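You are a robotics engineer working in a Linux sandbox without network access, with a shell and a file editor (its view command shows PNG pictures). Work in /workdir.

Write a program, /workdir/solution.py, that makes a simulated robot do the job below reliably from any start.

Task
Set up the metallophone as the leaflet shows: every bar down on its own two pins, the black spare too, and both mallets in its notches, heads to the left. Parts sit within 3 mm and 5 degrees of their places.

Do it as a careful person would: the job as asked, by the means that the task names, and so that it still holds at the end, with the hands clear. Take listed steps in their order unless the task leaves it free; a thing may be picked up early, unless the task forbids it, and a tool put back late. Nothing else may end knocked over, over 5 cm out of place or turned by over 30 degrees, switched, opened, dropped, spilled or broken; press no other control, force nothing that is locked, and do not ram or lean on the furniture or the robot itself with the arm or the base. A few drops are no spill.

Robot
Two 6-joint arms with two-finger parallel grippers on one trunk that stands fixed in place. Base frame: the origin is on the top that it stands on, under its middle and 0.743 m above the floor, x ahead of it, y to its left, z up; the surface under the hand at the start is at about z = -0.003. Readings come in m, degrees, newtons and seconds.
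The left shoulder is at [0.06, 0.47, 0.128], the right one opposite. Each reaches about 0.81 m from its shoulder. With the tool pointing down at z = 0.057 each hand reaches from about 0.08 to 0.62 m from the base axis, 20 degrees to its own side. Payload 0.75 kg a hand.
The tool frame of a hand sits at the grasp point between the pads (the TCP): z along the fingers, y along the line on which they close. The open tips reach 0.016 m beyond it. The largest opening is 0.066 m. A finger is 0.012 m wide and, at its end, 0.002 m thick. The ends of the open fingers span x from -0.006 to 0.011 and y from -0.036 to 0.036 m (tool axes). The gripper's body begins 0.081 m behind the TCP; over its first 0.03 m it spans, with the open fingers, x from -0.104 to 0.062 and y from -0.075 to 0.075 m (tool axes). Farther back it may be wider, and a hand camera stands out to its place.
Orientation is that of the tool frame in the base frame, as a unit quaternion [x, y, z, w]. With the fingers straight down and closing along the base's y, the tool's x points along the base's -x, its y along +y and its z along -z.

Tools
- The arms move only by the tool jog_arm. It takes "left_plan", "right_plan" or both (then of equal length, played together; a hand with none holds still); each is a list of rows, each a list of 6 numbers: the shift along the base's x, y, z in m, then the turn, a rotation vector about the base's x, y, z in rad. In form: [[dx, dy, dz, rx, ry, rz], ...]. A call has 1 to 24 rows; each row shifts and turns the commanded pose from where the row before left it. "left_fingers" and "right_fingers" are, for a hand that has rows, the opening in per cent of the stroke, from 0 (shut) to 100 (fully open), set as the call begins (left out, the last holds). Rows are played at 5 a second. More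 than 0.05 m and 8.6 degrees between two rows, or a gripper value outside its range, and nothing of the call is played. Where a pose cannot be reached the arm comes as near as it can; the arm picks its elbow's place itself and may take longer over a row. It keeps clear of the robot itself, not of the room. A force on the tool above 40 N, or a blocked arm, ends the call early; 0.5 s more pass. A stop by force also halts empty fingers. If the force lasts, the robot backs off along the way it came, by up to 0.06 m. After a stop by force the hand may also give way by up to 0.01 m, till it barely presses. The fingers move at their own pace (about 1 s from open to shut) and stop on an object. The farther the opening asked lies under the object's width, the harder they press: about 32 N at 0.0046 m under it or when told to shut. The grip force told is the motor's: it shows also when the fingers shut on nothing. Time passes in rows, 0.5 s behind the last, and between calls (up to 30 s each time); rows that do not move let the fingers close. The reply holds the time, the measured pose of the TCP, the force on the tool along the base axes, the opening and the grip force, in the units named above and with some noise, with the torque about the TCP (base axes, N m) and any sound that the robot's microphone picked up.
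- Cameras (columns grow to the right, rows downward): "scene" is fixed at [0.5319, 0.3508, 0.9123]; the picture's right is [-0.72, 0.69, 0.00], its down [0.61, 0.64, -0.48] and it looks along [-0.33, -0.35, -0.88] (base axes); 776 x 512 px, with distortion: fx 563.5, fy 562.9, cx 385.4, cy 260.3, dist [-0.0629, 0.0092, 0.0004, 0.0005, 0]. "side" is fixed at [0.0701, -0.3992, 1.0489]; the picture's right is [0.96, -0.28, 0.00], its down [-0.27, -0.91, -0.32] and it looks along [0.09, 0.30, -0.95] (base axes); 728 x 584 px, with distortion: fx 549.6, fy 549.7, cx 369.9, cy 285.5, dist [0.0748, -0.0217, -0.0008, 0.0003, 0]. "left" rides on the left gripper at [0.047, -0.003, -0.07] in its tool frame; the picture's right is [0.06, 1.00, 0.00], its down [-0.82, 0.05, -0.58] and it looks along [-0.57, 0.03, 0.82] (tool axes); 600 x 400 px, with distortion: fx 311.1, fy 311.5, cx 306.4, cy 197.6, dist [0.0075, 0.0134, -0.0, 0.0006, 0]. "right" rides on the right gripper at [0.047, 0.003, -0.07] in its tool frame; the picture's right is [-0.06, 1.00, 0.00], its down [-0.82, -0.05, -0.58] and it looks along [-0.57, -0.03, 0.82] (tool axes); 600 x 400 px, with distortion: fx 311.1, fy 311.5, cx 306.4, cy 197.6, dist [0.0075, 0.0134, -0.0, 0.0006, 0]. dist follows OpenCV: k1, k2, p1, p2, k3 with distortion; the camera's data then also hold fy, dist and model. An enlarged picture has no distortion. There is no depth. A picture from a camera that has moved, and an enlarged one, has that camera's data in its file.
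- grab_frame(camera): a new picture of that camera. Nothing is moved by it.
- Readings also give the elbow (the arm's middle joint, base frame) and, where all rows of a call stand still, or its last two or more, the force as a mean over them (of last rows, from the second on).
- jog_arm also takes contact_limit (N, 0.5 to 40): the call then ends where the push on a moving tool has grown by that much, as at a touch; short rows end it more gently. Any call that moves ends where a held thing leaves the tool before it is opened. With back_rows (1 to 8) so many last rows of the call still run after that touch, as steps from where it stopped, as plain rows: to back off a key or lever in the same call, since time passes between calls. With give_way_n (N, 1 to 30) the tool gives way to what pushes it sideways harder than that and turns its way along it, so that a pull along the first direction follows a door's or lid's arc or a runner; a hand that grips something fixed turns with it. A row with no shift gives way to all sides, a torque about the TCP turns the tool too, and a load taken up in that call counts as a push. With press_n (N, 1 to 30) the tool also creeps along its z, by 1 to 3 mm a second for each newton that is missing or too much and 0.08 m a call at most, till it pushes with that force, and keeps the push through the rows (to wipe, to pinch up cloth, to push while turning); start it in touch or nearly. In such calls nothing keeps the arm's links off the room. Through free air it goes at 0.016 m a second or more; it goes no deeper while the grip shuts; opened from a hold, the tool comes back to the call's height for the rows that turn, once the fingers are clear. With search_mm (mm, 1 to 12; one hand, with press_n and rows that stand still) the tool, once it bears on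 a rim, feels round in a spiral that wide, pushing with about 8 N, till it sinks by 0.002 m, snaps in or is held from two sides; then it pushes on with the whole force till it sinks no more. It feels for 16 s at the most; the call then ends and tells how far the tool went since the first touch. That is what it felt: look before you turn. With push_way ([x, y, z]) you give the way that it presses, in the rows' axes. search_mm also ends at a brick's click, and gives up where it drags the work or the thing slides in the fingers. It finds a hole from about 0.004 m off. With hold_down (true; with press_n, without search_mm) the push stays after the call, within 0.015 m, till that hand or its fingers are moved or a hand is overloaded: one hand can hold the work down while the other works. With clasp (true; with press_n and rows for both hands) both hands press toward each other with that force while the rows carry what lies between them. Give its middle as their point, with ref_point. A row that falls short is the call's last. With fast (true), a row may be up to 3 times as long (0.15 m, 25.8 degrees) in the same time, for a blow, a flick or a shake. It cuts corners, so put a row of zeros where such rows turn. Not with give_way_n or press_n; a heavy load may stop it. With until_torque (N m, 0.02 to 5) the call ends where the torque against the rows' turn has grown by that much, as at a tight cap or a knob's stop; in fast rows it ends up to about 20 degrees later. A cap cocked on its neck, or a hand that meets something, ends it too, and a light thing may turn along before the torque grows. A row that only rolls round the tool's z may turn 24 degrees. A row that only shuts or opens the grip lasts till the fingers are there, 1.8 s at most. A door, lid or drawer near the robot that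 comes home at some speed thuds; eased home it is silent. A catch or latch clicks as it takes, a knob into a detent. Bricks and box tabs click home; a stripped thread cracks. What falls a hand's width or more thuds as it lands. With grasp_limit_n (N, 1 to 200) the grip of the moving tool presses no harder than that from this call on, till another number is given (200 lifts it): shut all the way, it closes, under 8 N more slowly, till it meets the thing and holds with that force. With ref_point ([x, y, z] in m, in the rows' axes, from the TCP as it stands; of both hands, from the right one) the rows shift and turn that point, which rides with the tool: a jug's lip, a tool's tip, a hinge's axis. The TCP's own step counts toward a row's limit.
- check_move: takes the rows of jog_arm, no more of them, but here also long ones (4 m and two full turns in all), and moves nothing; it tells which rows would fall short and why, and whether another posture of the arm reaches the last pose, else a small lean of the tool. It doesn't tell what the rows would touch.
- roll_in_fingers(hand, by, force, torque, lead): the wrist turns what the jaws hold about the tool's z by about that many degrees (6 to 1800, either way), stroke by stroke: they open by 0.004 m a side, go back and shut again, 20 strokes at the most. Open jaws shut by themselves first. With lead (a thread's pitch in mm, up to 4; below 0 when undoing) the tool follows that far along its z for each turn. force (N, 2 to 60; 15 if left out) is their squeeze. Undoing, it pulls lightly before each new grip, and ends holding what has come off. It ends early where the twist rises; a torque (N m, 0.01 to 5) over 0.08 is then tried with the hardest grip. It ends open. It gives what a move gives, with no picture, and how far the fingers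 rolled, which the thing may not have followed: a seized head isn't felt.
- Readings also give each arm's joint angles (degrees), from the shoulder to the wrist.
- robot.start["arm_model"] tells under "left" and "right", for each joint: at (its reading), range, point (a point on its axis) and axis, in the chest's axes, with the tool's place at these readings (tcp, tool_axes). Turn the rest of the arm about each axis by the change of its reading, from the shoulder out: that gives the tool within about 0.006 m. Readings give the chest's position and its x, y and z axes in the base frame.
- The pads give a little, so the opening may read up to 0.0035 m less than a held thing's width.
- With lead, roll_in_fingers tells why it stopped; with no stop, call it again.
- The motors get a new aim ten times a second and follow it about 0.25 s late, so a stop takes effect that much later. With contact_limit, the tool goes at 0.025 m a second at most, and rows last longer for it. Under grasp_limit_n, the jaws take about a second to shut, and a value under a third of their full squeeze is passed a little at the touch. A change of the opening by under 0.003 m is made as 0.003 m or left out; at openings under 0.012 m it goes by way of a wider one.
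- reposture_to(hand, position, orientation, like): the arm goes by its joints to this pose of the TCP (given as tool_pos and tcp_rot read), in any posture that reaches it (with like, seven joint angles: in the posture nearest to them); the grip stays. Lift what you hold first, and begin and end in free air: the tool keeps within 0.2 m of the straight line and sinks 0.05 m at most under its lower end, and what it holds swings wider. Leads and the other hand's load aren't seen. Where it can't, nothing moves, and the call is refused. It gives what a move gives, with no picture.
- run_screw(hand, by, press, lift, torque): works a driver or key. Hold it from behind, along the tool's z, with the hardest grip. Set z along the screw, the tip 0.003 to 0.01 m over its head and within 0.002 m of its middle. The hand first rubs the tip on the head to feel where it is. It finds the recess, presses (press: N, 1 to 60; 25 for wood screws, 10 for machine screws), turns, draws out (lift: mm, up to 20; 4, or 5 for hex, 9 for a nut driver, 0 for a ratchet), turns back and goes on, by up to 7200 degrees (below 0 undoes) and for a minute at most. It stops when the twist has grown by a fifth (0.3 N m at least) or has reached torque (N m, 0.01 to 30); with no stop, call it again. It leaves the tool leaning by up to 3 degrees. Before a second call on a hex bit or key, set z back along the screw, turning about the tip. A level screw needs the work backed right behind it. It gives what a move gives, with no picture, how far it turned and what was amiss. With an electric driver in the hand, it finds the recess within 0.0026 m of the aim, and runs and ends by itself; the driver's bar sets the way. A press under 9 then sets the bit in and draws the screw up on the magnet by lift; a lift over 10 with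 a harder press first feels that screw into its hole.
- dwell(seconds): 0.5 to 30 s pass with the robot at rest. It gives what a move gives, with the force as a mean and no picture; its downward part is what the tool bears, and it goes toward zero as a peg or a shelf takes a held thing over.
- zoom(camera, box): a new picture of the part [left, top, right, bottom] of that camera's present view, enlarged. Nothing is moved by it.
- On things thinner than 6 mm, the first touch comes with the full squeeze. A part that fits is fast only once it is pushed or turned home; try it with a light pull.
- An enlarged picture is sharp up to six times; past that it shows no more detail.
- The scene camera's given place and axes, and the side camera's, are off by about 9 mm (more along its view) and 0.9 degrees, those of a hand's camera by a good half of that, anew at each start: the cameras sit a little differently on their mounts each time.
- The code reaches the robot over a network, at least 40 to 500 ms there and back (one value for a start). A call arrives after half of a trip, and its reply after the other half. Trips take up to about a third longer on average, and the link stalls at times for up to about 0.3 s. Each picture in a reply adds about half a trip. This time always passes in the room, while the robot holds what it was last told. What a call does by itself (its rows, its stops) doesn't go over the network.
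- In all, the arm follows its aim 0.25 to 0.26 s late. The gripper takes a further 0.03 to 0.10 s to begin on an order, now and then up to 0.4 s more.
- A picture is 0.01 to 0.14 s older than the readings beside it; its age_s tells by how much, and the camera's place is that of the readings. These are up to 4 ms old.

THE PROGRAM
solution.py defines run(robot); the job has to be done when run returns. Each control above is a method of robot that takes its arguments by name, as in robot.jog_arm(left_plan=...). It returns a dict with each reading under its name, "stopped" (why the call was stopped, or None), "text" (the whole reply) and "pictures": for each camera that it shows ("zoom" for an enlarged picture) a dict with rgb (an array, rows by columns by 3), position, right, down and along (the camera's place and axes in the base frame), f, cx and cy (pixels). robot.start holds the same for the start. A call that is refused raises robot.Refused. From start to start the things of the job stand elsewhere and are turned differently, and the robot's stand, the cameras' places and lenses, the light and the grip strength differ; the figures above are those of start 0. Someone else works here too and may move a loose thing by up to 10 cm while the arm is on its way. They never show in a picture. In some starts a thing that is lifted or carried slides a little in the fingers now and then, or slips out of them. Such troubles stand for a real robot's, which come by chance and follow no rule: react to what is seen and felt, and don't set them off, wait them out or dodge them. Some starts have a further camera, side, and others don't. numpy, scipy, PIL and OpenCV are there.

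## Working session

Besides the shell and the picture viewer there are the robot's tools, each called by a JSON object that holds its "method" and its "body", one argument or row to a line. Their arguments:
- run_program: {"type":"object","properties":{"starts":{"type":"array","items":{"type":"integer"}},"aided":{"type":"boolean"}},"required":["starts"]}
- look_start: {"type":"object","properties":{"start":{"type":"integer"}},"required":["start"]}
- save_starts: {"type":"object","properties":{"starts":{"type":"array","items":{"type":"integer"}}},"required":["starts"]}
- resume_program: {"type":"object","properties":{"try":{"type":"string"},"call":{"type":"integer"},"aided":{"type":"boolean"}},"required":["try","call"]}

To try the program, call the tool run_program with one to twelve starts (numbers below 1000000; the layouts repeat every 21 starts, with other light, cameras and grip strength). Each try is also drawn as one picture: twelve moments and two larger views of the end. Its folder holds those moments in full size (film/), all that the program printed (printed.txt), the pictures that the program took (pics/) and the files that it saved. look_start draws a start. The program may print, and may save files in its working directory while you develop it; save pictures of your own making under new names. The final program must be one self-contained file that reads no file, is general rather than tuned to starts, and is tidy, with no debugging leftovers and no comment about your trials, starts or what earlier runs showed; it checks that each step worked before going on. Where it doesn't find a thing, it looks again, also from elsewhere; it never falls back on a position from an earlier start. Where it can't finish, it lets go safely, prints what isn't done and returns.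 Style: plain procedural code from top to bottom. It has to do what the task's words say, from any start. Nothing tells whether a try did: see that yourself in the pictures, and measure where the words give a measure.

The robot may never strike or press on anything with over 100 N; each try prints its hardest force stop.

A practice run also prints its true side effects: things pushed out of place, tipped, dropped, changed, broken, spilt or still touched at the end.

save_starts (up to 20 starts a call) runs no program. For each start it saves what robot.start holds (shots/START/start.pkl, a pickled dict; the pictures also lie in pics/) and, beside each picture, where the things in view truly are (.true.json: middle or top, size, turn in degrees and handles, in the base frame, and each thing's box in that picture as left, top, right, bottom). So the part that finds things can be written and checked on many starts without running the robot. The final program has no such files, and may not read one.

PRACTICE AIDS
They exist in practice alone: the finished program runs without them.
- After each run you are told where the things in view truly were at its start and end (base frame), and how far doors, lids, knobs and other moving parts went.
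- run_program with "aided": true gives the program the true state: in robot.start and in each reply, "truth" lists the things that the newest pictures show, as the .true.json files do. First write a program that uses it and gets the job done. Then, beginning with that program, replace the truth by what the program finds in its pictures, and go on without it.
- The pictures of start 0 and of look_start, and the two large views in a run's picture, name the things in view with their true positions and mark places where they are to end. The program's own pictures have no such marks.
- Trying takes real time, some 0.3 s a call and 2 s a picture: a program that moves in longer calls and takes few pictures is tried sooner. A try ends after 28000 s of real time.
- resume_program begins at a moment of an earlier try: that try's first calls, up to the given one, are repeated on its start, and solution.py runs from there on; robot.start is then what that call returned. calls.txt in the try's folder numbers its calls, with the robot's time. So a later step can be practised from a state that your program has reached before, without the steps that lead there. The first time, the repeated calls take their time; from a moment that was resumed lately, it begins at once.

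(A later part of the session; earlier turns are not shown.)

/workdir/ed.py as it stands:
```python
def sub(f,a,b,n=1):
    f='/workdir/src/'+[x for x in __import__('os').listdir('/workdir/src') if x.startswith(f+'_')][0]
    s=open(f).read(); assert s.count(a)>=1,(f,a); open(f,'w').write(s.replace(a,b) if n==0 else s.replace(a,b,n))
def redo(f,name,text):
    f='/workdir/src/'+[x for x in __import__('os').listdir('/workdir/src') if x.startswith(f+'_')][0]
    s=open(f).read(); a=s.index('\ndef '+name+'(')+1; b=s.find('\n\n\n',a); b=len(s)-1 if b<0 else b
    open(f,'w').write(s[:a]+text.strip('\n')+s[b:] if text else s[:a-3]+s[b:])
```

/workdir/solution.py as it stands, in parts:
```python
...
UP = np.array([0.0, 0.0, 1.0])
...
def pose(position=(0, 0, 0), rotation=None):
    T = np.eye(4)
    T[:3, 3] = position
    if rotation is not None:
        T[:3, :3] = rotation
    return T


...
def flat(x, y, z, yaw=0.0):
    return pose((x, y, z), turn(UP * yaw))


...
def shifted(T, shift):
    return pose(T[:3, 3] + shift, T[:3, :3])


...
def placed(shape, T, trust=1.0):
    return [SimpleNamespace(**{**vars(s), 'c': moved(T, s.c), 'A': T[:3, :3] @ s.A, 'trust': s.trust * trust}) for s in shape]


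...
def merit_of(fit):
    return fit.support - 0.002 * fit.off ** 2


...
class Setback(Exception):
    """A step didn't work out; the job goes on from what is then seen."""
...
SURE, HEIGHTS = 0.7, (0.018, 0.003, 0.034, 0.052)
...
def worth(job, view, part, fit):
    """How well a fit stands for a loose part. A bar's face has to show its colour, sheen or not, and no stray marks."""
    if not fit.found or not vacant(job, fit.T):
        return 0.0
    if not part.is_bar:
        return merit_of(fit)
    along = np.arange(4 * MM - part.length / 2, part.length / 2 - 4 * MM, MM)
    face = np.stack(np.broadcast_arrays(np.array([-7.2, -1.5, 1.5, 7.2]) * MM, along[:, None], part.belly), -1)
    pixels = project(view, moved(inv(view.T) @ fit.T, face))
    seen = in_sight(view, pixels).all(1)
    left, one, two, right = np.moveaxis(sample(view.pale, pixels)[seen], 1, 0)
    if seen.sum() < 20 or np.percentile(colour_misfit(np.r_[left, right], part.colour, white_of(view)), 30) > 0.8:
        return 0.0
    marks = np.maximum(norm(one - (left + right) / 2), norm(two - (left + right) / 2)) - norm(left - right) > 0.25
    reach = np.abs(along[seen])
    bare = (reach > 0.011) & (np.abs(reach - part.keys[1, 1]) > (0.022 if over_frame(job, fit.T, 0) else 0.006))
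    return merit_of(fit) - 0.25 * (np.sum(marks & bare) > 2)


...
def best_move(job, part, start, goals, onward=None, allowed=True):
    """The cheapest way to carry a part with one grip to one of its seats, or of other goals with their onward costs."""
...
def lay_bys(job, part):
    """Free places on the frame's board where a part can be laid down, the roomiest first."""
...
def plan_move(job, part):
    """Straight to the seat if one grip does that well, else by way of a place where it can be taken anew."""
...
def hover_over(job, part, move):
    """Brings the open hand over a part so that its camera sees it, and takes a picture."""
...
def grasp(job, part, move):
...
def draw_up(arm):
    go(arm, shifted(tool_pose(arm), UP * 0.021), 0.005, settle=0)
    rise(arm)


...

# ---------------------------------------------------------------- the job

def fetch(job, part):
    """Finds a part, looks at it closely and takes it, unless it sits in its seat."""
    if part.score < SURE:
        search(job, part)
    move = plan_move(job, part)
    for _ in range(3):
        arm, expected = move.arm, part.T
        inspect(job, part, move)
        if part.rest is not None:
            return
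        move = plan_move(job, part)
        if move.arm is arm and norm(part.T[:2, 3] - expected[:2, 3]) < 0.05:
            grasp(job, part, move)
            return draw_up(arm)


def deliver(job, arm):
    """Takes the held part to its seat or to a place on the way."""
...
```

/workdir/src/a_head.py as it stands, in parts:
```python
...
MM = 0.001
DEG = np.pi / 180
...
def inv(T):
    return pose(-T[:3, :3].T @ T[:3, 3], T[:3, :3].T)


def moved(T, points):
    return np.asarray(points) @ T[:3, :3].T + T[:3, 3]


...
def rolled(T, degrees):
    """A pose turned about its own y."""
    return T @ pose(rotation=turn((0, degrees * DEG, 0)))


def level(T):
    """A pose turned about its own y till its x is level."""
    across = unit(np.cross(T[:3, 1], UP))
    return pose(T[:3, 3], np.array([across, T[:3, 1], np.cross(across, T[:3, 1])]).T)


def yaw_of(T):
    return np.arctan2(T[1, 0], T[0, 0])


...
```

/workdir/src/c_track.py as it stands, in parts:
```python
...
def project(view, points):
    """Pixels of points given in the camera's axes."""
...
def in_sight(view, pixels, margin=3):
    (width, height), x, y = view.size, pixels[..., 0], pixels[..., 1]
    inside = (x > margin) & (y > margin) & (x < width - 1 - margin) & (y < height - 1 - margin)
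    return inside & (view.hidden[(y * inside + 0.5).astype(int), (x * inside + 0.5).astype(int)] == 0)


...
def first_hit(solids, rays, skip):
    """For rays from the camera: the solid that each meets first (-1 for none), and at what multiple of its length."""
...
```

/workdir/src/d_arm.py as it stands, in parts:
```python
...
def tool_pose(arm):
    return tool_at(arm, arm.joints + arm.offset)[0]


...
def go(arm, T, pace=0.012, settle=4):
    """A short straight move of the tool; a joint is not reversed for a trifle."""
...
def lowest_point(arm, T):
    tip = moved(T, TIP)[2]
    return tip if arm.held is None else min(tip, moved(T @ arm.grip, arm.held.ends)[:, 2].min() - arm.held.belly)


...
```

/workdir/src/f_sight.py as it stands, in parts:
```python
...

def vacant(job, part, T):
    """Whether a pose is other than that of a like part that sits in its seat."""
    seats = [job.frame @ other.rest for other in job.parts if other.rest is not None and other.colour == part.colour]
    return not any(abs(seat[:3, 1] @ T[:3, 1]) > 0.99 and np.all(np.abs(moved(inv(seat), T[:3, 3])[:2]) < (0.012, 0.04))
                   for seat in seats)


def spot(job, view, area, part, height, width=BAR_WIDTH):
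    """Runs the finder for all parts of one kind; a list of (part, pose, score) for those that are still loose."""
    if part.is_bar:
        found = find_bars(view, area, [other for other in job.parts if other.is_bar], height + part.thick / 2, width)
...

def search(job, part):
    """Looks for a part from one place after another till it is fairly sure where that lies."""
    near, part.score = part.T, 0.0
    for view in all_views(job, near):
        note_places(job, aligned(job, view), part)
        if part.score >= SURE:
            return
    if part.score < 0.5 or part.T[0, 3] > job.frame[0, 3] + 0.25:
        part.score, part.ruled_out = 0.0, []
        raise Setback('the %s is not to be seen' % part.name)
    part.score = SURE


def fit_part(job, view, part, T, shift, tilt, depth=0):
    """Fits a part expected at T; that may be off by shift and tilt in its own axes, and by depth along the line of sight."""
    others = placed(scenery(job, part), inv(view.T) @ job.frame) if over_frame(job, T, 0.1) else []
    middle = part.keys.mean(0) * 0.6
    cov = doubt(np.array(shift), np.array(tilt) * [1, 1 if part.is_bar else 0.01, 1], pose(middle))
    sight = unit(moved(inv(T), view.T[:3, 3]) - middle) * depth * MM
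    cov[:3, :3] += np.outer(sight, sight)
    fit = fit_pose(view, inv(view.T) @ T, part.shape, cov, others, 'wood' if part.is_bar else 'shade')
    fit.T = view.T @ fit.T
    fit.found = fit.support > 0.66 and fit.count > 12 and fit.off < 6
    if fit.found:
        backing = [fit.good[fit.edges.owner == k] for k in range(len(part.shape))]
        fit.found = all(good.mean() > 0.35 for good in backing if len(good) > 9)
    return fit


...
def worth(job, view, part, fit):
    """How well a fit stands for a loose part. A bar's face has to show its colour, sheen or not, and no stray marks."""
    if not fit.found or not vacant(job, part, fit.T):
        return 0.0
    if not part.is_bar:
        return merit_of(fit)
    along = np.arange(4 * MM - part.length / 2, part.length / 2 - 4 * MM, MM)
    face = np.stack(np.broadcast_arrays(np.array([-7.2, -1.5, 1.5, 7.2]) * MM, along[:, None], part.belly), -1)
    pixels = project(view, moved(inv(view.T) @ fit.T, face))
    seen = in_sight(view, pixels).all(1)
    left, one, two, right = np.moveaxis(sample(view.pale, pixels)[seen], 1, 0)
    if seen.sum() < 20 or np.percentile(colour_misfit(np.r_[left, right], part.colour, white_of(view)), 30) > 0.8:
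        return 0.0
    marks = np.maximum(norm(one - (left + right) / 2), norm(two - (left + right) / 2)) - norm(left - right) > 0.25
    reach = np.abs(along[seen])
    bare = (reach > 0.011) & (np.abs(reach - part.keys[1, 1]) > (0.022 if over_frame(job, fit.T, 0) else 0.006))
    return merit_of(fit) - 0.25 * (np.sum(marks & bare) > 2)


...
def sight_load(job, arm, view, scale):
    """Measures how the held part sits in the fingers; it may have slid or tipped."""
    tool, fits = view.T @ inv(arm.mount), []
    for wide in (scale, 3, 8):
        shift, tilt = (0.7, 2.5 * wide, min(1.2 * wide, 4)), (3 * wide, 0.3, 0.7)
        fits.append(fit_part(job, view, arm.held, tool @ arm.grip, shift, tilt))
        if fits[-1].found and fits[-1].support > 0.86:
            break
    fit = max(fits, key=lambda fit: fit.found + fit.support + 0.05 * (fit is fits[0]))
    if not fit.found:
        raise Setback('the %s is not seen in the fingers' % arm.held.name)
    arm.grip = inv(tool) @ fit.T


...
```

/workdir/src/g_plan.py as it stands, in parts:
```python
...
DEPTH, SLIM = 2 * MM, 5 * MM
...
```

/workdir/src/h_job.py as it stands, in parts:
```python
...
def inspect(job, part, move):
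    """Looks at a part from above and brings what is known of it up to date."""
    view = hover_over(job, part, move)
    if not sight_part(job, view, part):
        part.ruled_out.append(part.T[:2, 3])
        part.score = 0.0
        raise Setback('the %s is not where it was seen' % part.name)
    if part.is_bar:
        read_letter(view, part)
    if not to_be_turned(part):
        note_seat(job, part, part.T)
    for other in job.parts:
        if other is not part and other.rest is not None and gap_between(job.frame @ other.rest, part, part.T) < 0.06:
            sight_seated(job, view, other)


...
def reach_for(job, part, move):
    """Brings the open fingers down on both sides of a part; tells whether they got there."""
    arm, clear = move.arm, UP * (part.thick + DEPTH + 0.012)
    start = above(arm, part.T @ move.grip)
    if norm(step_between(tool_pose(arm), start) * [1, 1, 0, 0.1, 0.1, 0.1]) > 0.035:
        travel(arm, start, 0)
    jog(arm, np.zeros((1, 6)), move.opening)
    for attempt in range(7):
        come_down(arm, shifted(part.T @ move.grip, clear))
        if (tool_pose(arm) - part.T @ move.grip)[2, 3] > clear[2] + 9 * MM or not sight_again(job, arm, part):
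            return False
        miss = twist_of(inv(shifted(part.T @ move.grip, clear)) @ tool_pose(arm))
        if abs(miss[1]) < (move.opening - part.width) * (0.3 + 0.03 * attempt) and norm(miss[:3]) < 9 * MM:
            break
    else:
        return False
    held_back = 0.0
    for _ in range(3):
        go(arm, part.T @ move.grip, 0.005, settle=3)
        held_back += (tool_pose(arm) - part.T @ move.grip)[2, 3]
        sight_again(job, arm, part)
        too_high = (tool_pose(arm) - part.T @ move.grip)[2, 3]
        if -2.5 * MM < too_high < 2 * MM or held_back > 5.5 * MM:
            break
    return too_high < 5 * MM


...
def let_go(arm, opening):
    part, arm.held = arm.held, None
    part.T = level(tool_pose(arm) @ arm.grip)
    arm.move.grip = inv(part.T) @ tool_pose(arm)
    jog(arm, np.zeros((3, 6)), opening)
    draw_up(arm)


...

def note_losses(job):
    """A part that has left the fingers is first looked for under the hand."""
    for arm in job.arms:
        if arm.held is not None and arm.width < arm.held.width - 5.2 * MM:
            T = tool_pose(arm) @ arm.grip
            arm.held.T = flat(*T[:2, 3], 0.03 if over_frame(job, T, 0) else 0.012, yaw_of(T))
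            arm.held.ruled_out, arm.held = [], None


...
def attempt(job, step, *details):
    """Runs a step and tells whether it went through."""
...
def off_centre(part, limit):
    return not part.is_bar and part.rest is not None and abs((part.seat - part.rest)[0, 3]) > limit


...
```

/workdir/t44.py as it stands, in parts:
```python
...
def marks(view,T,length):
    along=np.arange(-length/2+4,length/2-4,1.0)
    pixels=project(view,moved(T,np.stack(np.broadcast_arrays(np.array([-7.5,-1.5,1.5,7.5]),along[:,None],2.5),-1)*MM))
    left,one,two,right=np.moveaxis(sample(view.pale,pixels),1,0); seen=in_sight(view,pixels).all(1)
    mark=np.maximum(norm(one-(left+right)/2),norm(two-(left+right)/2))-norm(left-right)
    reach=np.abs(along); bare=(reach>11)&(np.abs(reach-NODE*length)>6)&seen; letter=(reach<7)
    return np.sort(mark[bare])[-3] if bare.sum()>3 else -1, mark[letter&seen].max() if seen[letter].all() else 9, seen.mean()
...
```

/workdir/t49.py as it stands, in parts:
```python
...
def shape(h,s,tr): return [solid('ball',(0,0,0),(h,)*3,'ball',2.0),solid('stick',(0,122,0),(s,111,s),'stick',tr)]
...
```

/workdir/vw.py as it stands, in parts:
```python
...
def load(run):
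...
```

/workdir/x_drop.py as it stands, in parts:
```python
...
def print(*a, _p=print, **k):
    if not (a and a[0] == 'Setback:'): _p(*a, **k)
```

```bash
cd /workdir; cat src/g_plan.py src/z_debug.py build.py x_drop.py ed.py
```

```text
# ---------------------------------------------------------------- choosing the arm, the grip and the way

DEPTH, SLIM = 2 * MM, 5 * MM
OVER = np.diag([-1.0, 1.0, -1.0, 1.0])


def grips_for(part):
    """Tool poses in a part's axes, with the way that the camera faces along it and where along it the tips are."""
    places, rolls = np.arange(60, 171, 22) * MM, (0, -12, 12, -24, 24)
    if part.is_bar:
        places, rolls = np.r_[-66:-18:12, -18:18:6, 18:67:12] * MM, (0, -7, 7, -14, 14)
        places = places[np.abs(places) < part.length / 2 - 6 * MM]
    grips = []
    for way, pitch, roll in product((1, -1), (0, -10, 10, -20, 20, -30, 30), rolls):
        R = turn((0, roll * DEG, 0)) @ turn((pitch * DEG, 0, 0)) @ turn(UP * -way * np.pi / 2) @ DOWN
        deep = part.thick / 2 + DEPTH + part.is_bar * part.width / 2 * np.sin(abs(roll) * DEG)
        grips += [(pose((0, place, 0), R) @ pose(UP * deep - TIP), way, place, roll) for place in places]
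    return [np.array(column) for column in zip(*grips)]


def riding(tools, points):
    """Where points of the hand are at each of many tool poses."""
    return points @ tools[:, :3, :3].transpose(0, 2, 1) + tools[:, None, :3, 3]


def room_for_fingers(tools, opening, width, shape):
    """For each tool pose, how near the fingers come to a shape as they go down and shut."""
    inside = [(x, y, 0) for x in (-5, 5) for y in np.linspace(width / 2, opening / 2, 3) / MM]
    outside = [(x * (5 + 0.27 * up) - 0.1 * up, opening / 2 / MM + 1.7 + 0.37 * up, -up) for x in (-1, 0, 1)
               for up in (0, 7, 15, 25, 40)]
    points = np.array([(x, side * y, z) for x, y, z in inside + outside for side in (-1, 1)]) * MM + TIP
    points = riding(tools, points)
    middle = points.reshape(-1, 3).mean(0)
    near = [s for s in shape if distance_to([s], middle) < norm(points - middle).max() + 0.01]
    return distance_to(near, points).min(1)


def room_for_hand(job, tools):
    """For each tool pose, how near the gripper's body comes to the frame, the racks and the robot's own post."""
    bulk = placed([block(0, 20, 185, 95, 0, FELT + PIN_HEIGHT, 'wood', 0)], job.frame)
    bulk += [block(0, 0, 900, 900, 0, 28, 'wood', 0), block(0, 0, 45, 45, 0, 100, 'black', 0), block(-20, 0, 35, 20, 0, 400, 'black', 0)]
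    body = np.array(list(product((-104, -50, 0, 62), (-75, 0, 75), (-81,)))) * MM
    return distance_to(bulk, riding(tools, body)).min(1)


def obstacles(job, part):
    """The solids that the fingers have to keep clear of, but for the flat tops that parts lie on."""
    loose = [other for other in job.parts if other is not part and other.rest is None and other.score >= 0.5]
    return placed(scenery(job, part)[1:], job.frame) + [s for other in loose for s in placed(other.shape, other.T)]


def room_at_shoulders(job, tools, opening):
    """For each tool pose, how far the fingers are from the zones around the arms' feet that they may not enter."""
    corners = np.array(list(product((-0.007, 0.007), (-opening / 2 - 0.008, opening / 2 + 0.008), (-0.025,))))
    return np.min([norm((riding(tools, corners) - arm.points[1])[..., :2]) for arm in job.arms], (0, 2)) - 0.131


def lack(room, wanted, scale):
    return ((wanted * MM - room).clip(0) / (scale * MM)) ** 2


def stance_costs(job, part, T, grips, openings, use):
    """For a part at T: what each grip costs with each arm (inf if that can't do it), and the best opening for it."""
    tools = T @ grips
    high = tools + pose(UP * max(TRAVEL - T[2, 3], 0.04)) - np.eye(4)
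    low = np.array([stretch(arm, tools) for arm in job.arms])
    reach = np.maximum(low, [stretch(arm, high) - 6 * MM for arm in job.arms])
    lean = np.arccos(np.clip(-tools[:, 2, 2], -1, 1))
    costs = lack(REACH - reach, 37, 35) + lack(low, 195, 10) + (lean / (22 * DEG)) ** 2
    costs += [lack(ELBOW_ROOM - elbow_out(arm, high), 0, 12) for arm in job.arms]
    costs[(reach > REACH - 3 * MM) | (low < FOLDED) | ~use] = np.inf
    open_to, live = np.full(len(grips), openings[0]), np.isfinite(costs).any(0)
    if live.any():
        shape, tools, cramp = obstacles(job, part), tools[live], []
        for opening in openings:
            room = np.minimum(room_for_fingers(tools, opening, part.width, shape), (opening - part.width) / 2)
            cramp.append(lack(room, 5, 3) + lack(room, 8, 30) + lack(room_at_shoulders(job, tools, opening), 20, 10))
        open_to[live] = np.array(openings)[np.argmin(cramp, 0)]
        costs[:, live] += np.min(cramp, 0) + lack(room_for_hand(job, tools), 15, 7)
    return costs, open_to


def posture_cost(job, arm, T, opening):
    """What a tool pose costs as the robot itself reckons it, by its readings; inf if the joints can't take it."""
    joints = joints_for(arm, T, 9 * DEG)
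    return np.inf if joints is None else lack(room_at_shoulders(job, tool_at(arm, joints)[0][None], opening), 13, 3.5)[0]


def best_move(job, part, start, goals, onward=None, allowed=True):
    """The cheapest way to carry a part with one grip to one of its seats, or of other goals with their onward costs."""
    (grips, ways, places, rolls), seating = part.grips, onward is None
    if part.is_bar:
        hole = part.keys[1, 1] - ways * places + TIP[0]
        liking = np.minimum(((hole - 0.02) / 0.016) ** 2, 9 if seating else 2) + (np.abs(places) - 0.018).clip(0) / 0.008
        liking += places.clip(-0.018, 0.018) * start[2, 1] / (1.5 * MM) + (rolls / 7) ** 2
    else:
        liking = ((places - 0.11) / 0.05) ** 2 + 4 * (ways < 0)
    liking = liking + sum(2 * (np.abs(places - place) < 7 * MM) for place in part.missed)
    use = (rolls == 0) | (not (seating and part.is_bar))
    slack = np.array([5] if len(part.missed) % 2 else [20, 13, 8, 5]) * MM
    taking, openings = stance_costs(job, part, start, grips, part.width + slack, use)
    taking = np.where(allowed, taking, np.inf)
    use = np.isfinite(taking).any(0)
    if not seating:
        use &= (taking + liking).min(0) < (taking + liking).min() + 8
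    costs = np.array([taking + liking + stance_costs(job, part, goal, grips, [part.width + SLIM], use)[0] for goal in goals])
    costs += 0 if seating else np.reshape(onward, (-1, 1, 1))
    for k, arm in enumerate(job.arms):
        facing = (start @ grips)[:, :3, 0] @ tool_pose(arm)[:3, 0]
        costs[:, k] += 0.6 if arm.parked else 0.25 * (1 - facing)
    best, least = None, np.inf
    for g, a, k in zip(*np.unravel_index(np.argsort(costs, None)[:300], costs.shape)):
        if costs[g, a, k] >= least:
            break
        cost = costs[g, a, k] + sum(posture_cost(job, job.arms[a], T @ grips[k], openings[k]) for T in (start, goals[g]))
        if cost < least:
            best, least = SimpleNamespace(cost=cost, arm=job.arms[a], grip=grips[k], way=ways[k], place=places[k], tries=0,
                                          opening=openings[k], goal=inv(job.frame) @ goals[g], seating=seating), cost
    return best


def seats_of(job, part):
    rolls = (0,) if part.is_bar else (0, -12, 12, -24, 24, -36, 36)
    return [rolled(job.frame @ part.seat, roll) for roll in rolls]


def lay_bys(job, part):
    """Free places on the frame's board where a part can be laid down, the roomiest first."""
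    x, y, yaw = (v.ravel() for v in np.meshgrid(np.arange(-150, 151, 10) * MM, np.arange(-100, -39, 6) * MM,
                                                np.arange(0, 180, 10) * DEG))
    half = norm(part.ends[1] - part.ends[0]) / 2
    local = [(a, b) for a in (-0.01, 0.01) for b in np.linspace(-half, half, 15)]
    across, along = np.array(local + [(a, b) for a in (-0.024, 0.024) for b in (-0.02, 0, 0.02)]).T
    cos, sin = np.cos(yaw)[:, None], np.sin(yaw)[:, None]
    points = np.stack(np.broadcast_arrays(x[:, None] + cos * across - sin * along, y[:, None] + sin * across + cos * along,
                                          np.reshape([0.025, 0.045], (2, 1, 1))), -1)
    low = [s for s in placed(obstacles(job, part), inv(job.frame)) if s.colour != 'pin']
    room = np.minimum(distance_to(low, points).min((0, 2)), (y + 0.118 - 0.02 * np.abs(np.cos(yaw))) / 2).clip(None, 0.02)
    best = [k for k in apart(np.c_[x, y, 0.06 * yaw], room - 0.02 * np.abs(x), 0.035, 9) if room[k] > 5 * MM]
    height = BOARD * MM + part.belly
    return [job.frame @ flat(x[k], y[k], height, yaw[k] + flip) @ pose(-part.ends.mean(0)) for k in best for flip in (0, np.pi)]


def relays_for(job, part):
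    """The free places from which a part can be seated, each with what that costs."""
    relays = [(place, best_move(job, part, place, seats_of(job, part))) for place in lay_bys(job, part)]
    return [(place, move.cost + 3) for place, move in relays if move]


def to_be_turned(part):
    return part.face_down and part.turnings < 5


def plan_move(job, part):
    """Straight to the seat if one grip does that well, else by way of a place where it can be taken anew."""
    if to_be_turned(part):
        options = [best_move(job, part, part.T, [part.T], [0])]
    else:
        options = [best_move(job, part, part.T, seats_of(job, part))]
        if options[0] is None or options[0].cost > 9:
            relays = relays_for(job, part)
            options.append(relays and best_move(job, part, part.T, *zip(*relays)))
    options = [move for move in options if move]
    if not options:
        part.score = 0.0
        raise Setback('the %s is out of reach' % part.name)
    return min(options, key=lambda move: move.cost)


def wrist_strain(arm, T):
    """How far a tool pose twists the wrist, or straightens it so that it can't be steered."""
    joints = joints_for(arm, T, 15 * DEG)
    return np.inf if joints is None else norm(joints[[3, 5]]) + 6 * max(40 * DEG - joints[4], 0)


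def plan_hand_over(job, giver, taker):
    """The pose in the air at which the taker gets a bar by its other face, and its move from there to the board."""
    bar, (_, ways, places, rolls) = giver.held, giver.held.grips
    beside = (ways * (places - giver.move.place) > 0.035) & (rolls == 0)
    allowed = np.array([beside & (arm is taker) for arm in job.arms])
    moves = [best_move(job, bar, place, [place], [onward], allowed) for place, onward in relays_for(job, bar)]
    facing = turn((-np.sign(taker.points[1, 1]) * np.pi / 2, 0, 0))
    meetings = [pose((MIDDLE, 0, 0.22), facing @ turn(UP * spin * DEG)) for spin in range(0, 360, 30)]
    for move in sorted(filter(None, moves), key=lambda move: move.cost):
        strains = [max(wrist_strain(taker, T @ move.grip), wrist_strain(giver, T @ OVER @ inv(giver.grip))) for T in meetings]
        if min(strains) < np.inf:
            return meetings[np.argmin(strains)], move
    raise Setback('the hands cannot pass the %s' % bar.name)


# ---- development hooks
import pickle, sys, traceback, time as _time
np.set_printoptions(suppress=True, linewidth=200, precision=1)
DBG = SimpleNamespace(trace=None, fits=[], moves=[], pics=0, calls=0, t=0.0, job=None, depth=0, truth=[], t0=_time.time())
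def tr(*a):
    print('%4d %6.1f' % (DBG.calls, DBG.t), ' ' * DBG.depth, *a, file=DBG.trace, flush=True)
class Spy:
    def __init__(self, robot): self.r = robot; self.start = robot.start; self.Refused = robot.Refused
    def __getattr__(self, name):
        def call(**kw):
            out = getattr(self.r, name)(**kw); DBG.calls += 1; DBG.t = out.get('time', DBG.t)
            for p in out.get('pictures', {}).values(): DBG.pics += 1; p['n'] = DBG.calls
            if name == 'jog_arm':
                DBG.moves.append((DBG.calls, kw, {k: v for k, v in out.items() if k not in ('pictures', 'text', 'truth')}))
                if out['stopped'] or 'out of reach' in out['text']: tr('!!', out['stopped'], [v for k, v in out.items() if 'reach' in k])
                extra = [k for k in out if 'sound' in k or 'heard' in k]
                if extra: tr('SOUND', [(k, out[k]) for k in extra])
            if 'truth' in out: DBG.truth.append((DBG.calls, out['truth']))
            return out
        return call
_view_of = view_of
def view_of(p):
    v = _view_of(p); v.n = p.get('n', 0); return v
_fit_pose = fit_pose
def fit_pose(view, T0, shape, cov, others=(), ground='table'):
    f = _fit_pose(view, T0, shape, cov, others, ground)
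    what = 'fingers' if shape[0].kind == 'line' else 'frame' if len(shape) > 9 else shape[0].colour
    slim = lambda S: [(s.kind, s.c.astype(np.float32), s.A.astype(np.float32), s.colour, s.trust, s.taper) for s in S]
    DBG.fits.append(dict(n=view.n, what=what, T0=T0, T=f.T.copy(), cov=cov, shape=slim(shape), others=slim(others), ground=ground, VT=view.T.copy(),
                         hidden=cv2.imencode('.png', view.hidden)[1], support=f.support, count=f.count, off=f.off, caller=sys._getframe(2).f_code.co_name))
    d = twist_of(inv(T0) @ f.T)
    back = ' '.join('%.1f' % f.good[f.edges.owner == k].mean() for k in range(len(shape)) if (f.edges.owner == k).any()) if len(shape) < 4 and f.count else ''
    tr('fit#%d %s sup %.2f n %d off %.1f' % (len(DBG.fits) - 1, what, f.support, f.count, f.off), d[:3] / MM, d[3:] / DEG, back)
    return f
def _wrap(name, after=None, before=None):
    inner = globals()[name]
    def outer(*a, **k):
        if before is not False: tr(name, *([before(*a, **k)] if before else []))
        DBG.depth += before is not False
        try: out = inner(*a, **k)
        finally: DBG.depth -= before is not False
        if after: after(out, *a, **k)
        return out
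    globals()[name] = outer
def _res(tag):
    def after(out, arm, T, *a, **k):
        d = step_between(T, tool_pose(arm)); tr(tag, arm.name[0], T[:3, 3] / MM, 'left', d[:3] / MM, d[3:] / DEG, 'w %.1f' % (arm.width / MM))
    return after
_wrap('go', _res('go'), False); _wrap('come_down', _res('down'), False); _wrap('travel', _res('travel'), False)
_wrap('misfit', lambda o, *a: tr('misfit %.2f' % (o[0] / MM), o[1] / MM), False)
_wrap('plan_move', lambda m, job, part: tr('plan', m.arm.name, 'cost %.1f way %d place %.0f open %.0f lean %.0f' % (m.cost, m.way, m.place / MM, m.opening / MM, np.degrees(np.arccos(min(1, -m.grip[2, 2])))), 'seat' if m.seating else 'RELAY'), False)
_wrap('spot', lambda o, job, view, area, part, h, *a: tr('spot h %.0f' % (h / MM), ' '.join('%s:%.2f' % (t.name[0] + '-' + t.name.split()[1], s) for t, T, s in o)), False)
_wrap('calibrate', lambda o, job, arm: tr('mount', twist_of(arm.mount @ inv(arm.told_mount))[:3] / MM, 'offset', arm.offset / DEG))
_wrap('inspect', lambda o, job, part, m: tr('at', part.T[:3, 3] / MM, 'yaw %.1f tilt %.1f' % (yaw_of(part.T) / DEG, np.degrees(np.arcsin(part.T[2, 1]))), 'SEATED' if part.rest is not None else ''))
_wrap('note_seat', lambda o, job, part, T: tr('seat?', part.name, o, ((moved(inv(job.frame @ part.seat) @ T, part.keys) - part.keys) / MM).ravel()), False)
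_wrap('worth', lambda o, *a: tr('worth %.2f' % o), False)
_wrap('slip_in', lambda o, *a: tr('slip_in', o), False)
_wrap('sight_again', lambda o, job, arm, part: tr('tip', moved(inv(part.T) @ tool_pose(arm), TIP) / MM, o), False)
_wrap('sight_load', lambda o, job, arm, *a: tr('grip', moved(inv(arm.grip), TIP) / MM, 'w %.1f' % (arm.width / MM)), False)
for _n in ('grasp', 'deliver', 'seat_load', 'lay_down', 'let_go', 'put_back', 'turn_over', 'locate_frame', 'search', 'review'): _wrap(_n)
DBG.states = {}
RESUME = None
def _keep(job, part=None):
    DBG.job = job
    if all(a.held is None for a in job.arms):
        DBG.states[DBG.calls] = pickle.dumps(dict(job={k: getattr(job, k) for k in ('frame', 'frame_in_doubt')},
            parts=[{k: getattr(p, k) for k in ('T', 'score', 'rest', 'ruled_out', 'missed')} for p in job.parts],
            arms=[{k: getattr(a, k) for k in ('offset', 'side', 'mount', 'told_mount', 'joints', 'width', 'parked', 'adrift')} for a in job.arms]))
    return '======== ' + part.name if part else ''
_wrap('advance', None, _keep); _wrap('centre', None, _keep); _wrap('stand_clear', None, _keep)
_Setback_init = Setback.__init__
LIMIT = 6
def _count(self, *a):
    tr('SETBACK', *a); _Setback_init(self, *a); DBG.setbacks = getattr(DBG, 'setbacks', 0) + 1
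    if DBG.setbacks > LIMIT: raise KeyboardInterrupt
Setback.__init__ = _count
ONLY = None
_set_up = set_up
def set_up(job, part):
    if RESUME and not DBG.job:
        DBG.job = job; state = pickle.loads(RESUME['state']); vars(job).update(state['job']); DBG.calls = DBG.first = RESUME['call']
        for things, facts in ((job.parts, state['parts']), (job.arms, state['arms'])):
            for thing, fact in zip(things, facts): vars(thing).update(fact)
        for arm in job.arms: arm.finger_fits = [0] * 3
    if ONLY is None or job.parts.index(part) in ONLY: _set_up(job, part)
_run = run
def run(robot):
    DBG.trace = open('trace.txt', 'w')
    spy = Spy(robot)
    if RESUME:
        spy.start = RESUME['start']
        for p in spy.start['pictures'].values(): p['rgb'] = np.zeros(p['rgb'], np.uint8)
    DBG.start = {**{k: v for k, v in spy.start.items() if k != 'truth'}, 'pictures': {c: {**p, 'rgb': np.shape(p['rgb'])} for c, p in spy.start['pictures'].items()}}
    try: _run(spy)
    except KeyboardInterrupt: print('cut short by the setback limit')
    except Exception: traceback.print_exc(file=sys.stdout); raise
    finally:
        print('setbacks', getattr(DBG, 'setbacks', 0), 'calls', DBG.calls, 'pics', DBG.pics, 'robot time %.0f real %.0f' % (DBG.t, _time.time() - DBG.t0))
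        job = DBG.job
        state = job and dict(frame=job.frame, mounts=[a.mount for a in job.arms], offsets=[a.offset for a in job.arms], rest=[p.rest for p in job.parts])
        pickle.dump(dict(fits=DBG.fits, moves=DBG.moves, state=state, truth=DBG.truth, states=DBG.states, start=DBG.start, first=getattr(DBG, 'first', 0), last=DBG.calls), open('log.pkl', 'wb'))
import glob,sys
s=''.join(open(f).read() for f in sorted(glob.glob('/workdir/src/[a-y]_*.py')))
if len(sys.argv)>1 and sys.argv[1]=='debug':
    d=open('/workdir/src/z_debug.py').read()
    if len(sys.argv)>2: d=d.replace('ONLY = None','ONLY = '+sys.argv[2])
    if len(sys.argv)>3: d=d.replace('LIMIT = 6','LIMIT = '+sys.argv[3])
    if len(sys.argv)>4:
        import pickle,base64,zlib
        run,call=sys.argv[4].split('@'); L=pickle.load(open(glob.glob(f'/workdir/runs/{run}*/log.pkl')[0],'rb'))
        blob=base64.b64encode(zlib.compress(pickle.dumps(dict(call=int(call),state=L['states'][int(call)],start=L['start']))))
        d=d.replace('RESUME = None','import base64, zlib; RESUME = pickle.loads(zlib.decompress(base64.b64decode(%r)))'%blob)
    import os
    if os.environ.get('EXTRA'): d+=open(os.environ['EXTRA']).read()
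    s+=d
compile(s,'solution.py','exec'); open('/workdir/solution.py','w').write(s); print(len(s.splitlines()),'lines')

_play_rows = play_rows
DBG.rng = None; DBG.dropped = {}
def play_rows(arm, rows, settle, opening=None):
    if DBG.rng is None: DBG.rng = np.random.default_rng(int(abs(arm.told_mount[0, 3] + arm.joints.sum()) * 1e6) + SEED)
    if arm.held is not None and sys._getframe(1).f_code.co_name == 'travel' and DBG.dropped.get(arm.held.name, 0) < (1 if arm.held.is_bar else MALLET) and len(rows) > 6:
        DBG.dropped[arm.held.name] = DBG.dropped.get(arm.held.name, 0) + 1
        if DBG.rng.random() < CHANCE or not arm.held.is_bar:
            k = int(DBG.rng.integers(1, min(len(rows) - 3, 8)))
            _play_rows(arm, rows[:k], 0); tr('DROP', arm.held.name, tool_pose(arm)[:3, 3] / MM); arm.held.goes = 1
            jog(arm, rows[k:k + 4], arm.held.width + 0.004); jog(arm, np.zeros((2, 6)), 0.0); arm.side = np.zeros(6)
            DBG.setbacks = getattr(DBG, 'setbacks', 0) - 1
            raise Setback('the DROP')
    _play_rows(arm, rows, settle, opening)
SEED, CHANCE, MALLET = 0, 1.0, 2
_advance2 = advance
def advance(job, part):
    if part.goes > 7: part.goes = 20; return
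    _advance2(job, part)
def print(*a, _p=print, **k):
    if not (a and a[0] == 'Setback:'): _p(*a, **k)
def sub(f,a,b,n=1):
    f='/workdir/src/'+[x for x in __import__('os').listdir('/workdir/src') if x.startswith(f+'_')][0]
    s=open(f).read(); assert s.count(a)>=1,(f,a); open(f,'w').write(s.replace(a,b) if n==0 else s.replace(a,b,n))
def redo(f,name,text):
    f='/workdir/src/'+[x for x in __import__('os').listdir('/workdir/src') if x.startswith(f+'_')][0]
    s=open(f).read(); a=s.index('\ndef '+name+'(')+1; b=s.find('\n\n\n',a); b=len(s)-1 if b<0 else b
    open(f,'w').write(s[:a]+text.strip('\n')+s[b:] if text else s[:a-3]+s[b:])
```

```bash
cd /workdir; cat t61.py; cat tr.sh sm.sh; cat dr.py | head -60
```

```text
from t60 import *
import vw
ims=[]
for c in CASES[int(sys.argv[1])::2]:
    L,job,part,true,views=setup(*c)
    for v in [v for v in views if v.cam=='hand'][:2]:
        part.T=flat(*true[:2,3]+0.006,0.026 if true[2,3]<0.04 else 0.053,yaw_of(true)+0.03); part.strayed_from=part.T; t0=time.time()
        ok=sight_part(job,v,part); d=(part.T-true)[:3,3]*1000
        txt='%s %d %s d %.0f %.0f %.0f roll %.0f %.0fs'%(c[0],v.n,ok,*d,np.degrees(np.arctan2(-part.T[2,0],part.T[2,2])),time.time()-t0); print(txt,'cam z %.0f'%(v.T[2,3]*1e3))
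        f=fit_part(job,v,part,part.T,(.01,.01,.01),(.01,.01,.01)); ims.append(draw(v,[f],0.6,1.2,txt+' %.2f'%f.support))
pickle.dump(ims,open('ims%s.pkl'%sys.argv[1],'wb'))
#!/bin/bash
awk -v a=$2 -v b=$3 '$1>=a && $1<=b' /workdir/runs/${1%%:*}_start$( [[ $1 == *:* ]] && echo ${1##*:} || echo '*' )/trace.txt | grep -v -E "${HIDE:-grip \[}" | sed 's/  */ /g' | cut -c1-${4:-150}
#!/bin/bash
# one line per go; RUN or RUN:start
for d in /workdir/runs/${1%%:*}_start$( [[ $1 == *:* ]] && echo ${1##*:} || echo '*' ); do echo "== $(basename $d)"
grep -E "========|SETBACK|SEATED|  plan | review|locate_frame|search|put_back|slip_in|turn_over" $d/trace.txt | sed 's/  */ /g' | awk '{ if ($3=="centre") {printf "\n%s CENTRE %s:", $1,$5} else if ($3=="advance") {printf "\n%s %s %s:", $1,$5,$6} else if ($3=="plan") {printf " %s%s%s", toupper(substr($4,1,1)), ($8==1?"+":"-"), ($NF=="RELAY"?">":"")} else if ($3=="SETBACK") {printf " [%s", $1; for(i=5;i<=NF&&i<=18;i++) printf " %s",$i; printf "]"} else if ($NF=="SEATED") printf " OK"; else if ($3=="slip_in") printf " in%s", substr($4,1,1); else printf " %s",$3 }' | if [ -z "$2" ]; then grep -v -E '^[0-9]+ [a-z]+ [a-z]+:( locate_frame)?( search)?( [LR][+-]>?){2,3}( inT OK)?$'; else cat; fi; done
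from vw import *
import re
def tp(t):
    return flat(*t['centre'],np.radians(t['yaw']))
for d in sorted(glob.glob('/workdir/runs/%s_*'%sys.argv[1])):
    L=pickle.load(open(d+'/log.pkl','rb')); lines=open(d+'/trace.txt').read().splitlines(); print('==',d[-11:])
    for i,l in enumerate(lines):
        m=re.match(r'\s*(\d+).* DROP (.*?) \[',l)
        if not m: continue
        n,name=int(m[1]),m[2]; goes=0; ok=False; end=n
        for q in lines[i+1:]:
            if '========' in q:
                if name not in q: break
                goes+=1
            if 'stand_clear' in q: break
            ok|='SEATED' in q; end=int(q.split()[0])
        th=fr=None
        for c,T in L['truth']:
            for t in T:
                if t['name']=='metallophone frame' and c<=n: fr=t
                if th is None and n<c<=end and t['name']==name: th=t
        txt=''
        if th:
            R=inv(tp(fr))@tp(th); txt='frame xy %4.0f %4.0f z %3.0f yaw %4.0f tilt %s'%(*(R[:2,3]*1000),R[2,3]*1000+29,np.degrees(yaw_of(R)),th['tilt'])
        if len(sys.argv)>2 or not ok or goes>3 or (th and th['tilt']>60): print(n,name[:-4],txt,'goes',goes,'ok' if ok else 'FAILED')
```

```bash
cd /workdir; cp -r src old/src_v8; cat > e9.py <<'EOF'
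from ed import *
redo('f','vacant','''
def vacant(job, part, T):
    """Whether a pose is other than that of a seated part; one of the same colour is more easily mistaken for this one."""
    for other in job.parts:
        if other.rest is not None and other.is_bar == part.is_bar:
            there, near = inv(job.frame @ other.rest) @ T, (0.012, 0.04) if other.colour == part.colour else (0.005, 0.012)
            if abs(there[1, 1]) > 0.99 and np.all(np.abs(there[:2, 3]) < near):
                return False
    return True
''')
sub('f',"    fit.T = view.T @ fit.T\n","    fit.T, fit.others = view.T @ fit.T, others\n")
sub('f','''    pixels = project(view, moved(inv(view.T) @ fit.T, face))
    seen = in_sight(view, pixels).all(1)
''','''    face = moved(inv(view.T) @ fit.T, face)
    pixels = project(view, face)
    seen = in_sight(view, pixels).all(1) & (first_hit(fit.others, face[:, 1], -1)[1] > 0.97)
''')
sub('f',"(3 * wide, 0.3, 0.7)","(3 * wide, max(0.15 * wide ** 2, 0.3), 0.7)")
sub('h','''        part.ruled_out.append(part.T[:2, 3])
        part.score = 0.0
''','''        part.ruled_out.append(part.T[:2, 3])
        part.score, part.strayed_from = 0.0, part.T if part.strayed_from is None else part.strayed_from
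''')
sub('h','''        if arm.held is not None and arm.width < arm.held.width - 5.2 * MM:
''','''        if arm.held is not None and arm.width < max(arm.held.width - 5.2 * MM, 1.5 * MM):
''')
sub('h',"arm.held.ruled_out, arm.held = [], None","arm.held.ruled_out, arm.held.strayed_from, arm.held = [], arm.held.T, None")
EOF
python3 e9.py; python3 build.py; (python3 t61.py 0 > o1.txt &  python3 t61.py 1 > o2.txt; wait); cat o1.txt o2.txt; sed -n 1,40p t60.py
```

```text
1908 lines
029:24 144 True d -45 110 30 roll -69 16s cam z 180
029:24 150 True d -88 203 12 roll -0 5s cam z 338
026:28 301 True d -0 -1 -2 roll 89 15s cam z 161
026:28 306 True d 9 2 -29 roll -95 10s cam z 327
026:40 474 False d 6 6 4 roll -0 13s cam z 157
029:35 173 True d 0 1 -1 roll 33 23s cam z 170
029:35 178 True d -2 -6 -1 roll -12 13s cam z 329
026:40 397 True d -0 1 -2 roll 11 1s cam z 165
026:40 399 True d 3 -0 -4 roll 8 1s cam z 153
026:28 36 True d 0 2 -3 roll -91 14s cam z 172
026:28 41 True d 0 1 -3 roll 89 12s cam z 326
026:40 126 True d -0 -0 -2 roll 89 14s cam z 318
026:34 476 True d -1 -0 -2 roll 53 15s cam z 171
026:34 482 True d -1 0 -2 roll -53 17s cam z 172
026:28 667 False d 6 6 -8 roll -0 6s cam z 330
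from vw import *
CASES=[('029:24',141,165,'long orange bar'),('026:28',32,62,'spare black bar'),('026:28',298,323,'long green bar'),('026:40',115,140,'long orange bar'),('026:40',472,476,'short red bar'),('026:34',474,503,'short yellow bar'),('029:35',171,193,'long orange bar'),('026:28',649,679,'short teal bar'),('026:40',394,420,'long purple bar')]
def setup(run,a,b,name):
    L=load(run); st=pickle.loads(L['states'][max(k for k in L['states'] if k<=a)])
    job=SimpleNamespace(parts=leaflet_steps(),frame_shape=frame_shape(),**st['job'])
    for p,f in zip(job.parts,st['parts']): vars(p).update(f)
    part=[p for p in job.parts if p.name==name][0]
    t=[t for c,T in L['truth'] if a<c<=b for t in T if t['name']==name][-1]; fr=[t for c,T in L['truth'] if c<=b for t in T if t['name']=='metallophone frame'][-1]
    true=job.frame@inv(flat(*fr['centre'][:2],fr['foot_top_z'][0],fr['yaw']*DEG))@flat(*t['centre'],t['yaw']*DEG)
    views=[]
    for n in sorted(L['pics']):
        if a<n<=b:
            v=view_of(loadpic(L['pics'][n])); v.n=n; v.cam=L['pics'][n].split('_')[-1][:-4]
            if v.cam in ('left','right'):
                fs=[f for f in L['fits'] if f['n']==n]
                if not fs: continue
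                v=view_for(L,fs[0]); v.n=n; v.cam='hand'
            v=aligned(job,v)
            if in_sight(v,project(v,moved(inv(v.T),true[:3,3]))[None])[0]: views.append(v)
    return L,job,part,true,views
if __name__=='__main__':
  for c in CASES[int(sys.argv[1])::2]:
    L,job,part,true,views=setup(*c); print(c,'z %.0f'%(true[2,3]*1e3))
    for v in views[:5]:
        out=[]
        for w in (20,13,7):
            r=[(s,norm(T[:2,3]-true[:2,3])<0.03) for h in (0.012,0.03,0.052) for th,T,s in spot(job,v,TABLE,part,h,w) if th is part]
            out.append('w%d %.2f/%.2f'%(w,max([s for s,ok in r if ok]+[0]),max([s for s,ok in r if not ok]+[0])))
        print('  ',v.n,v.cam,*out)
```

```bash
cd /workdir; python3 -c "
import pickle,cv2,numpy as np
a=pickle.load(open('ims0.pkl','rb'))
print([i.shape for i in a][:3])
cv2.imwrite('m0.png',np.hstack([cv2.resize(i,(720,480)) for i in a[:2]]))"; grep -n "def draw" -A14 vw.py
```

```text
[(240, 360, 3), (240, 360, 3), (240, 360, 3)]
```

View /workdir/m0.png

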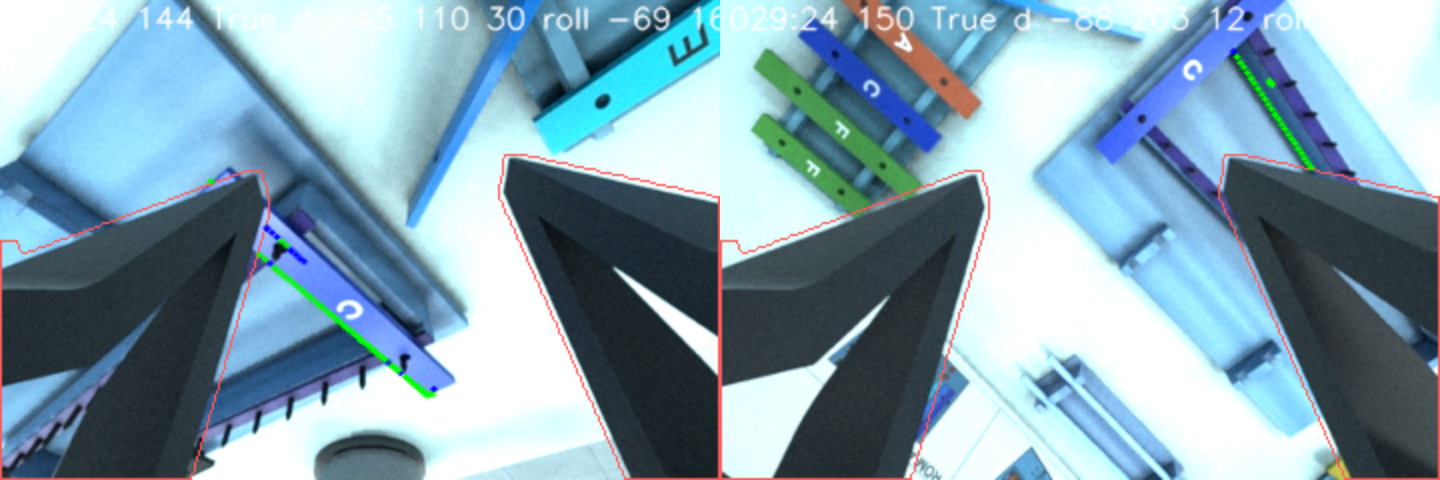

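```bash
cd /workdir; cat > e9.py <<'EOF'
from ed import *
sub('f','''    """How well a fit stands for a loose part. A bar's face has to show its colour, sheen or not, and no stray marks."""''',
'''    """How well a fit stands for a loose part. A bar has to show both sides, its colour, sheen or not, and no stray marks."""''')
sub('f','''        return merit_of(fit)
    along =''','''        return merit_of(fit)
    sides = fit.edges.normal[fit.edges.long & (fit.good > 0.5)]
    if np.sum(sides @ sides.sum(0) < 0) < 5:
        return 0.0
    along =''')
sub('h','''# ---------------------------------------------------------------- the job
''','''# ---------------------------------------------------------------- the job

def lay_flat(job, bar):
    """Takes a bar that stands on edge by its faces, and leans it over on the frame's board so that it comes to lie on one."""
    quarter = 90 * np.sign(bar.T[2, 0])
    upright = SimpleNamespace(**{**vars(bar), 'T': rolled(bar.T, quarter), 'width': bar.thick, 'belly': bar.width / 2,
                                 'shape': placed(bar.shape[:1], rolled(pose(), -quarter))})
    bar.score, lean = 0.0, -0.3 * quarter
    goals = [rolled(shifted(place, UP * (upright.belly - bar.belly)), lean) for place in lay_bys(job, bar)]
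    move = goals and best_move(job, upright, upright.T, goals, np.zeros(len(goals)))
    if not move:
        raise Setback('the %s stands on edge out of reach' % bar.name)
    hover_over(job, upright, move)
    grasp(job, upright, move)
    draw_up(move.arm)
    deliver(job, move.arm)
    bar.T, bar.score = shifted(upright.T, UP * (bar.belly - upright.belly)), SURE

''')
sub('h','''        if part.rest is not None:
            return
        move = plan_move(job, part)
''','''        if part.rest is not None:
            return
        if on_edge(part):
            return lay_flat(job, part)
        move = plan_move(job, part)
''')
sub('g','''def to_be_turned(part):''','''def on_edge(part):
    return part.is_bar and abs(part.T[2, 0]) > 0.64


def to_be_turned(part):''')
EOF
python3 e9.py; python3 build.py; python3 - <<'EOF'
import sys; sys.path.insert(0,'/workdir')
from solution import *
for r in (80,-80):
    T=rolled(flat(0,0,0),r); q=90*np.sign(T[2,0]); U=rolled(T,q); print(r,q,U[2,2].round(2), 'face up after full lean', rolled(rolled(flat(0,0,0),np.sign(-0.3*q)*90),-q)[2,2].round(2))
EOF
```

```text
1934 lines
80 -90.0 0.98 face up after full lean -1.0
-80 90.0 0.98 face up after full lean -1.0
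```

```bash
cd /workdir; cat > e9.py <<'EOF'
from ed import *
sub('h',"bar.score, lean = 0.0, -0.3 * quarter","bar.score, lean = 0.0, quarter * (-0.3 if bar.face_down else 0.3)")
sub('h','''        search(job, part)
    move = plan_move(job, part)
''','''        search(job, part)
    part.T = level(part.T)
    move = plan_move(job, part)
''')
sub('h','''    for _ in range(3):
        go(arm, part.T @ move.grip, 0.005, settle=3)''','''    for attempt in range(3):
        go(arm, part.T @ move.grip, 0.005, settle=3)''')
sub('h',"too_high < 2 * MM or","too_high < (2 + attempt) * MM or")
sub('h','''def note_losses(job):''','''def give_up_load(job):
    """Lowers a hand that still holds a part where it is, step by step till something touches, and lets go."""
    for arm in job.arms:
        while arm.held is not None:
            before = tool_pose(arm)
            go(arm, shifted(before, -UP * 6 * MM), 0.004, settle=3)
            if (before - tool_pose(arm))[2, 3] < 2 * MM or lowest_point(arm, tool_pose(arm)) < 2 * MM:
                let_go(arm, arm.held.width + SLIM)


def note_losses(job):''')
sub('h','''    for _ in range(3):
        if attempt(job, stand_clear):
            break
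    missing = [part.name for part in job.parts if part.rest is None or off_centre(part, 3 * MM)]
''','''    if not any(attempt(job, stand_clear) for _ in range(3)):
        attempt(job, give_up_load)
    missing = [part.name for part in job.parts if part.rest is None or part.face_down or off_centre(part, 3 * MM)]
''')
sub('z',"'put_back', 'turn_over',","'put_back', 'turn_over', 'lay_flat',")
sub('z',"'ruled_out', 'missed')}","'ruled_out', 'missed', 'strayed_from', 'face_down')}")
sub('z',"'yaw %.1f tilt %.1f' % (yaw_of(part.T) / DEG, np.degrees(np.arcsin(part.T[2, 1])))","'yaw %.1f tilt %.1f roll %.0f' % (yaw_of(level(part.T)) / DEG, np.degrees(np.arcsin(part.T[2, 1])), np.degrees(np.arctan2(-part.T[2, 0], part.T[2, 2])))")
EOF
python3 e9.py; sed -i 's/slip_in|turn_over"/slip_in|turn_over|lay_flat"/' sm.sh; python3 -c "
import pickle,glob
for r,c in (('029_start24',141),('026_start28',32),('026_start28',298),('026_start40',115),('026_start34',474),('029_start35',171),('029_start23',89)):
    L=pickle.load(open(glob.glob('runs/%s*/log.pkl'%r)[0],'rb')); print(r,[k for k in L['states'] if abs(k-c)<25])
"; python3 build.py debug [2] 8 029_start24@141
```

```text
029_start24 [128, 141, 144, 165]
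026_start28 [32, 36]
026_start28 [281, 298, 301]
026_start40 [99, 115, 118]
026_start34 [460, 474, 476, 482]
029_start35 [171, 173, 193]
029_start23 [72, 105]
2047 lines
```

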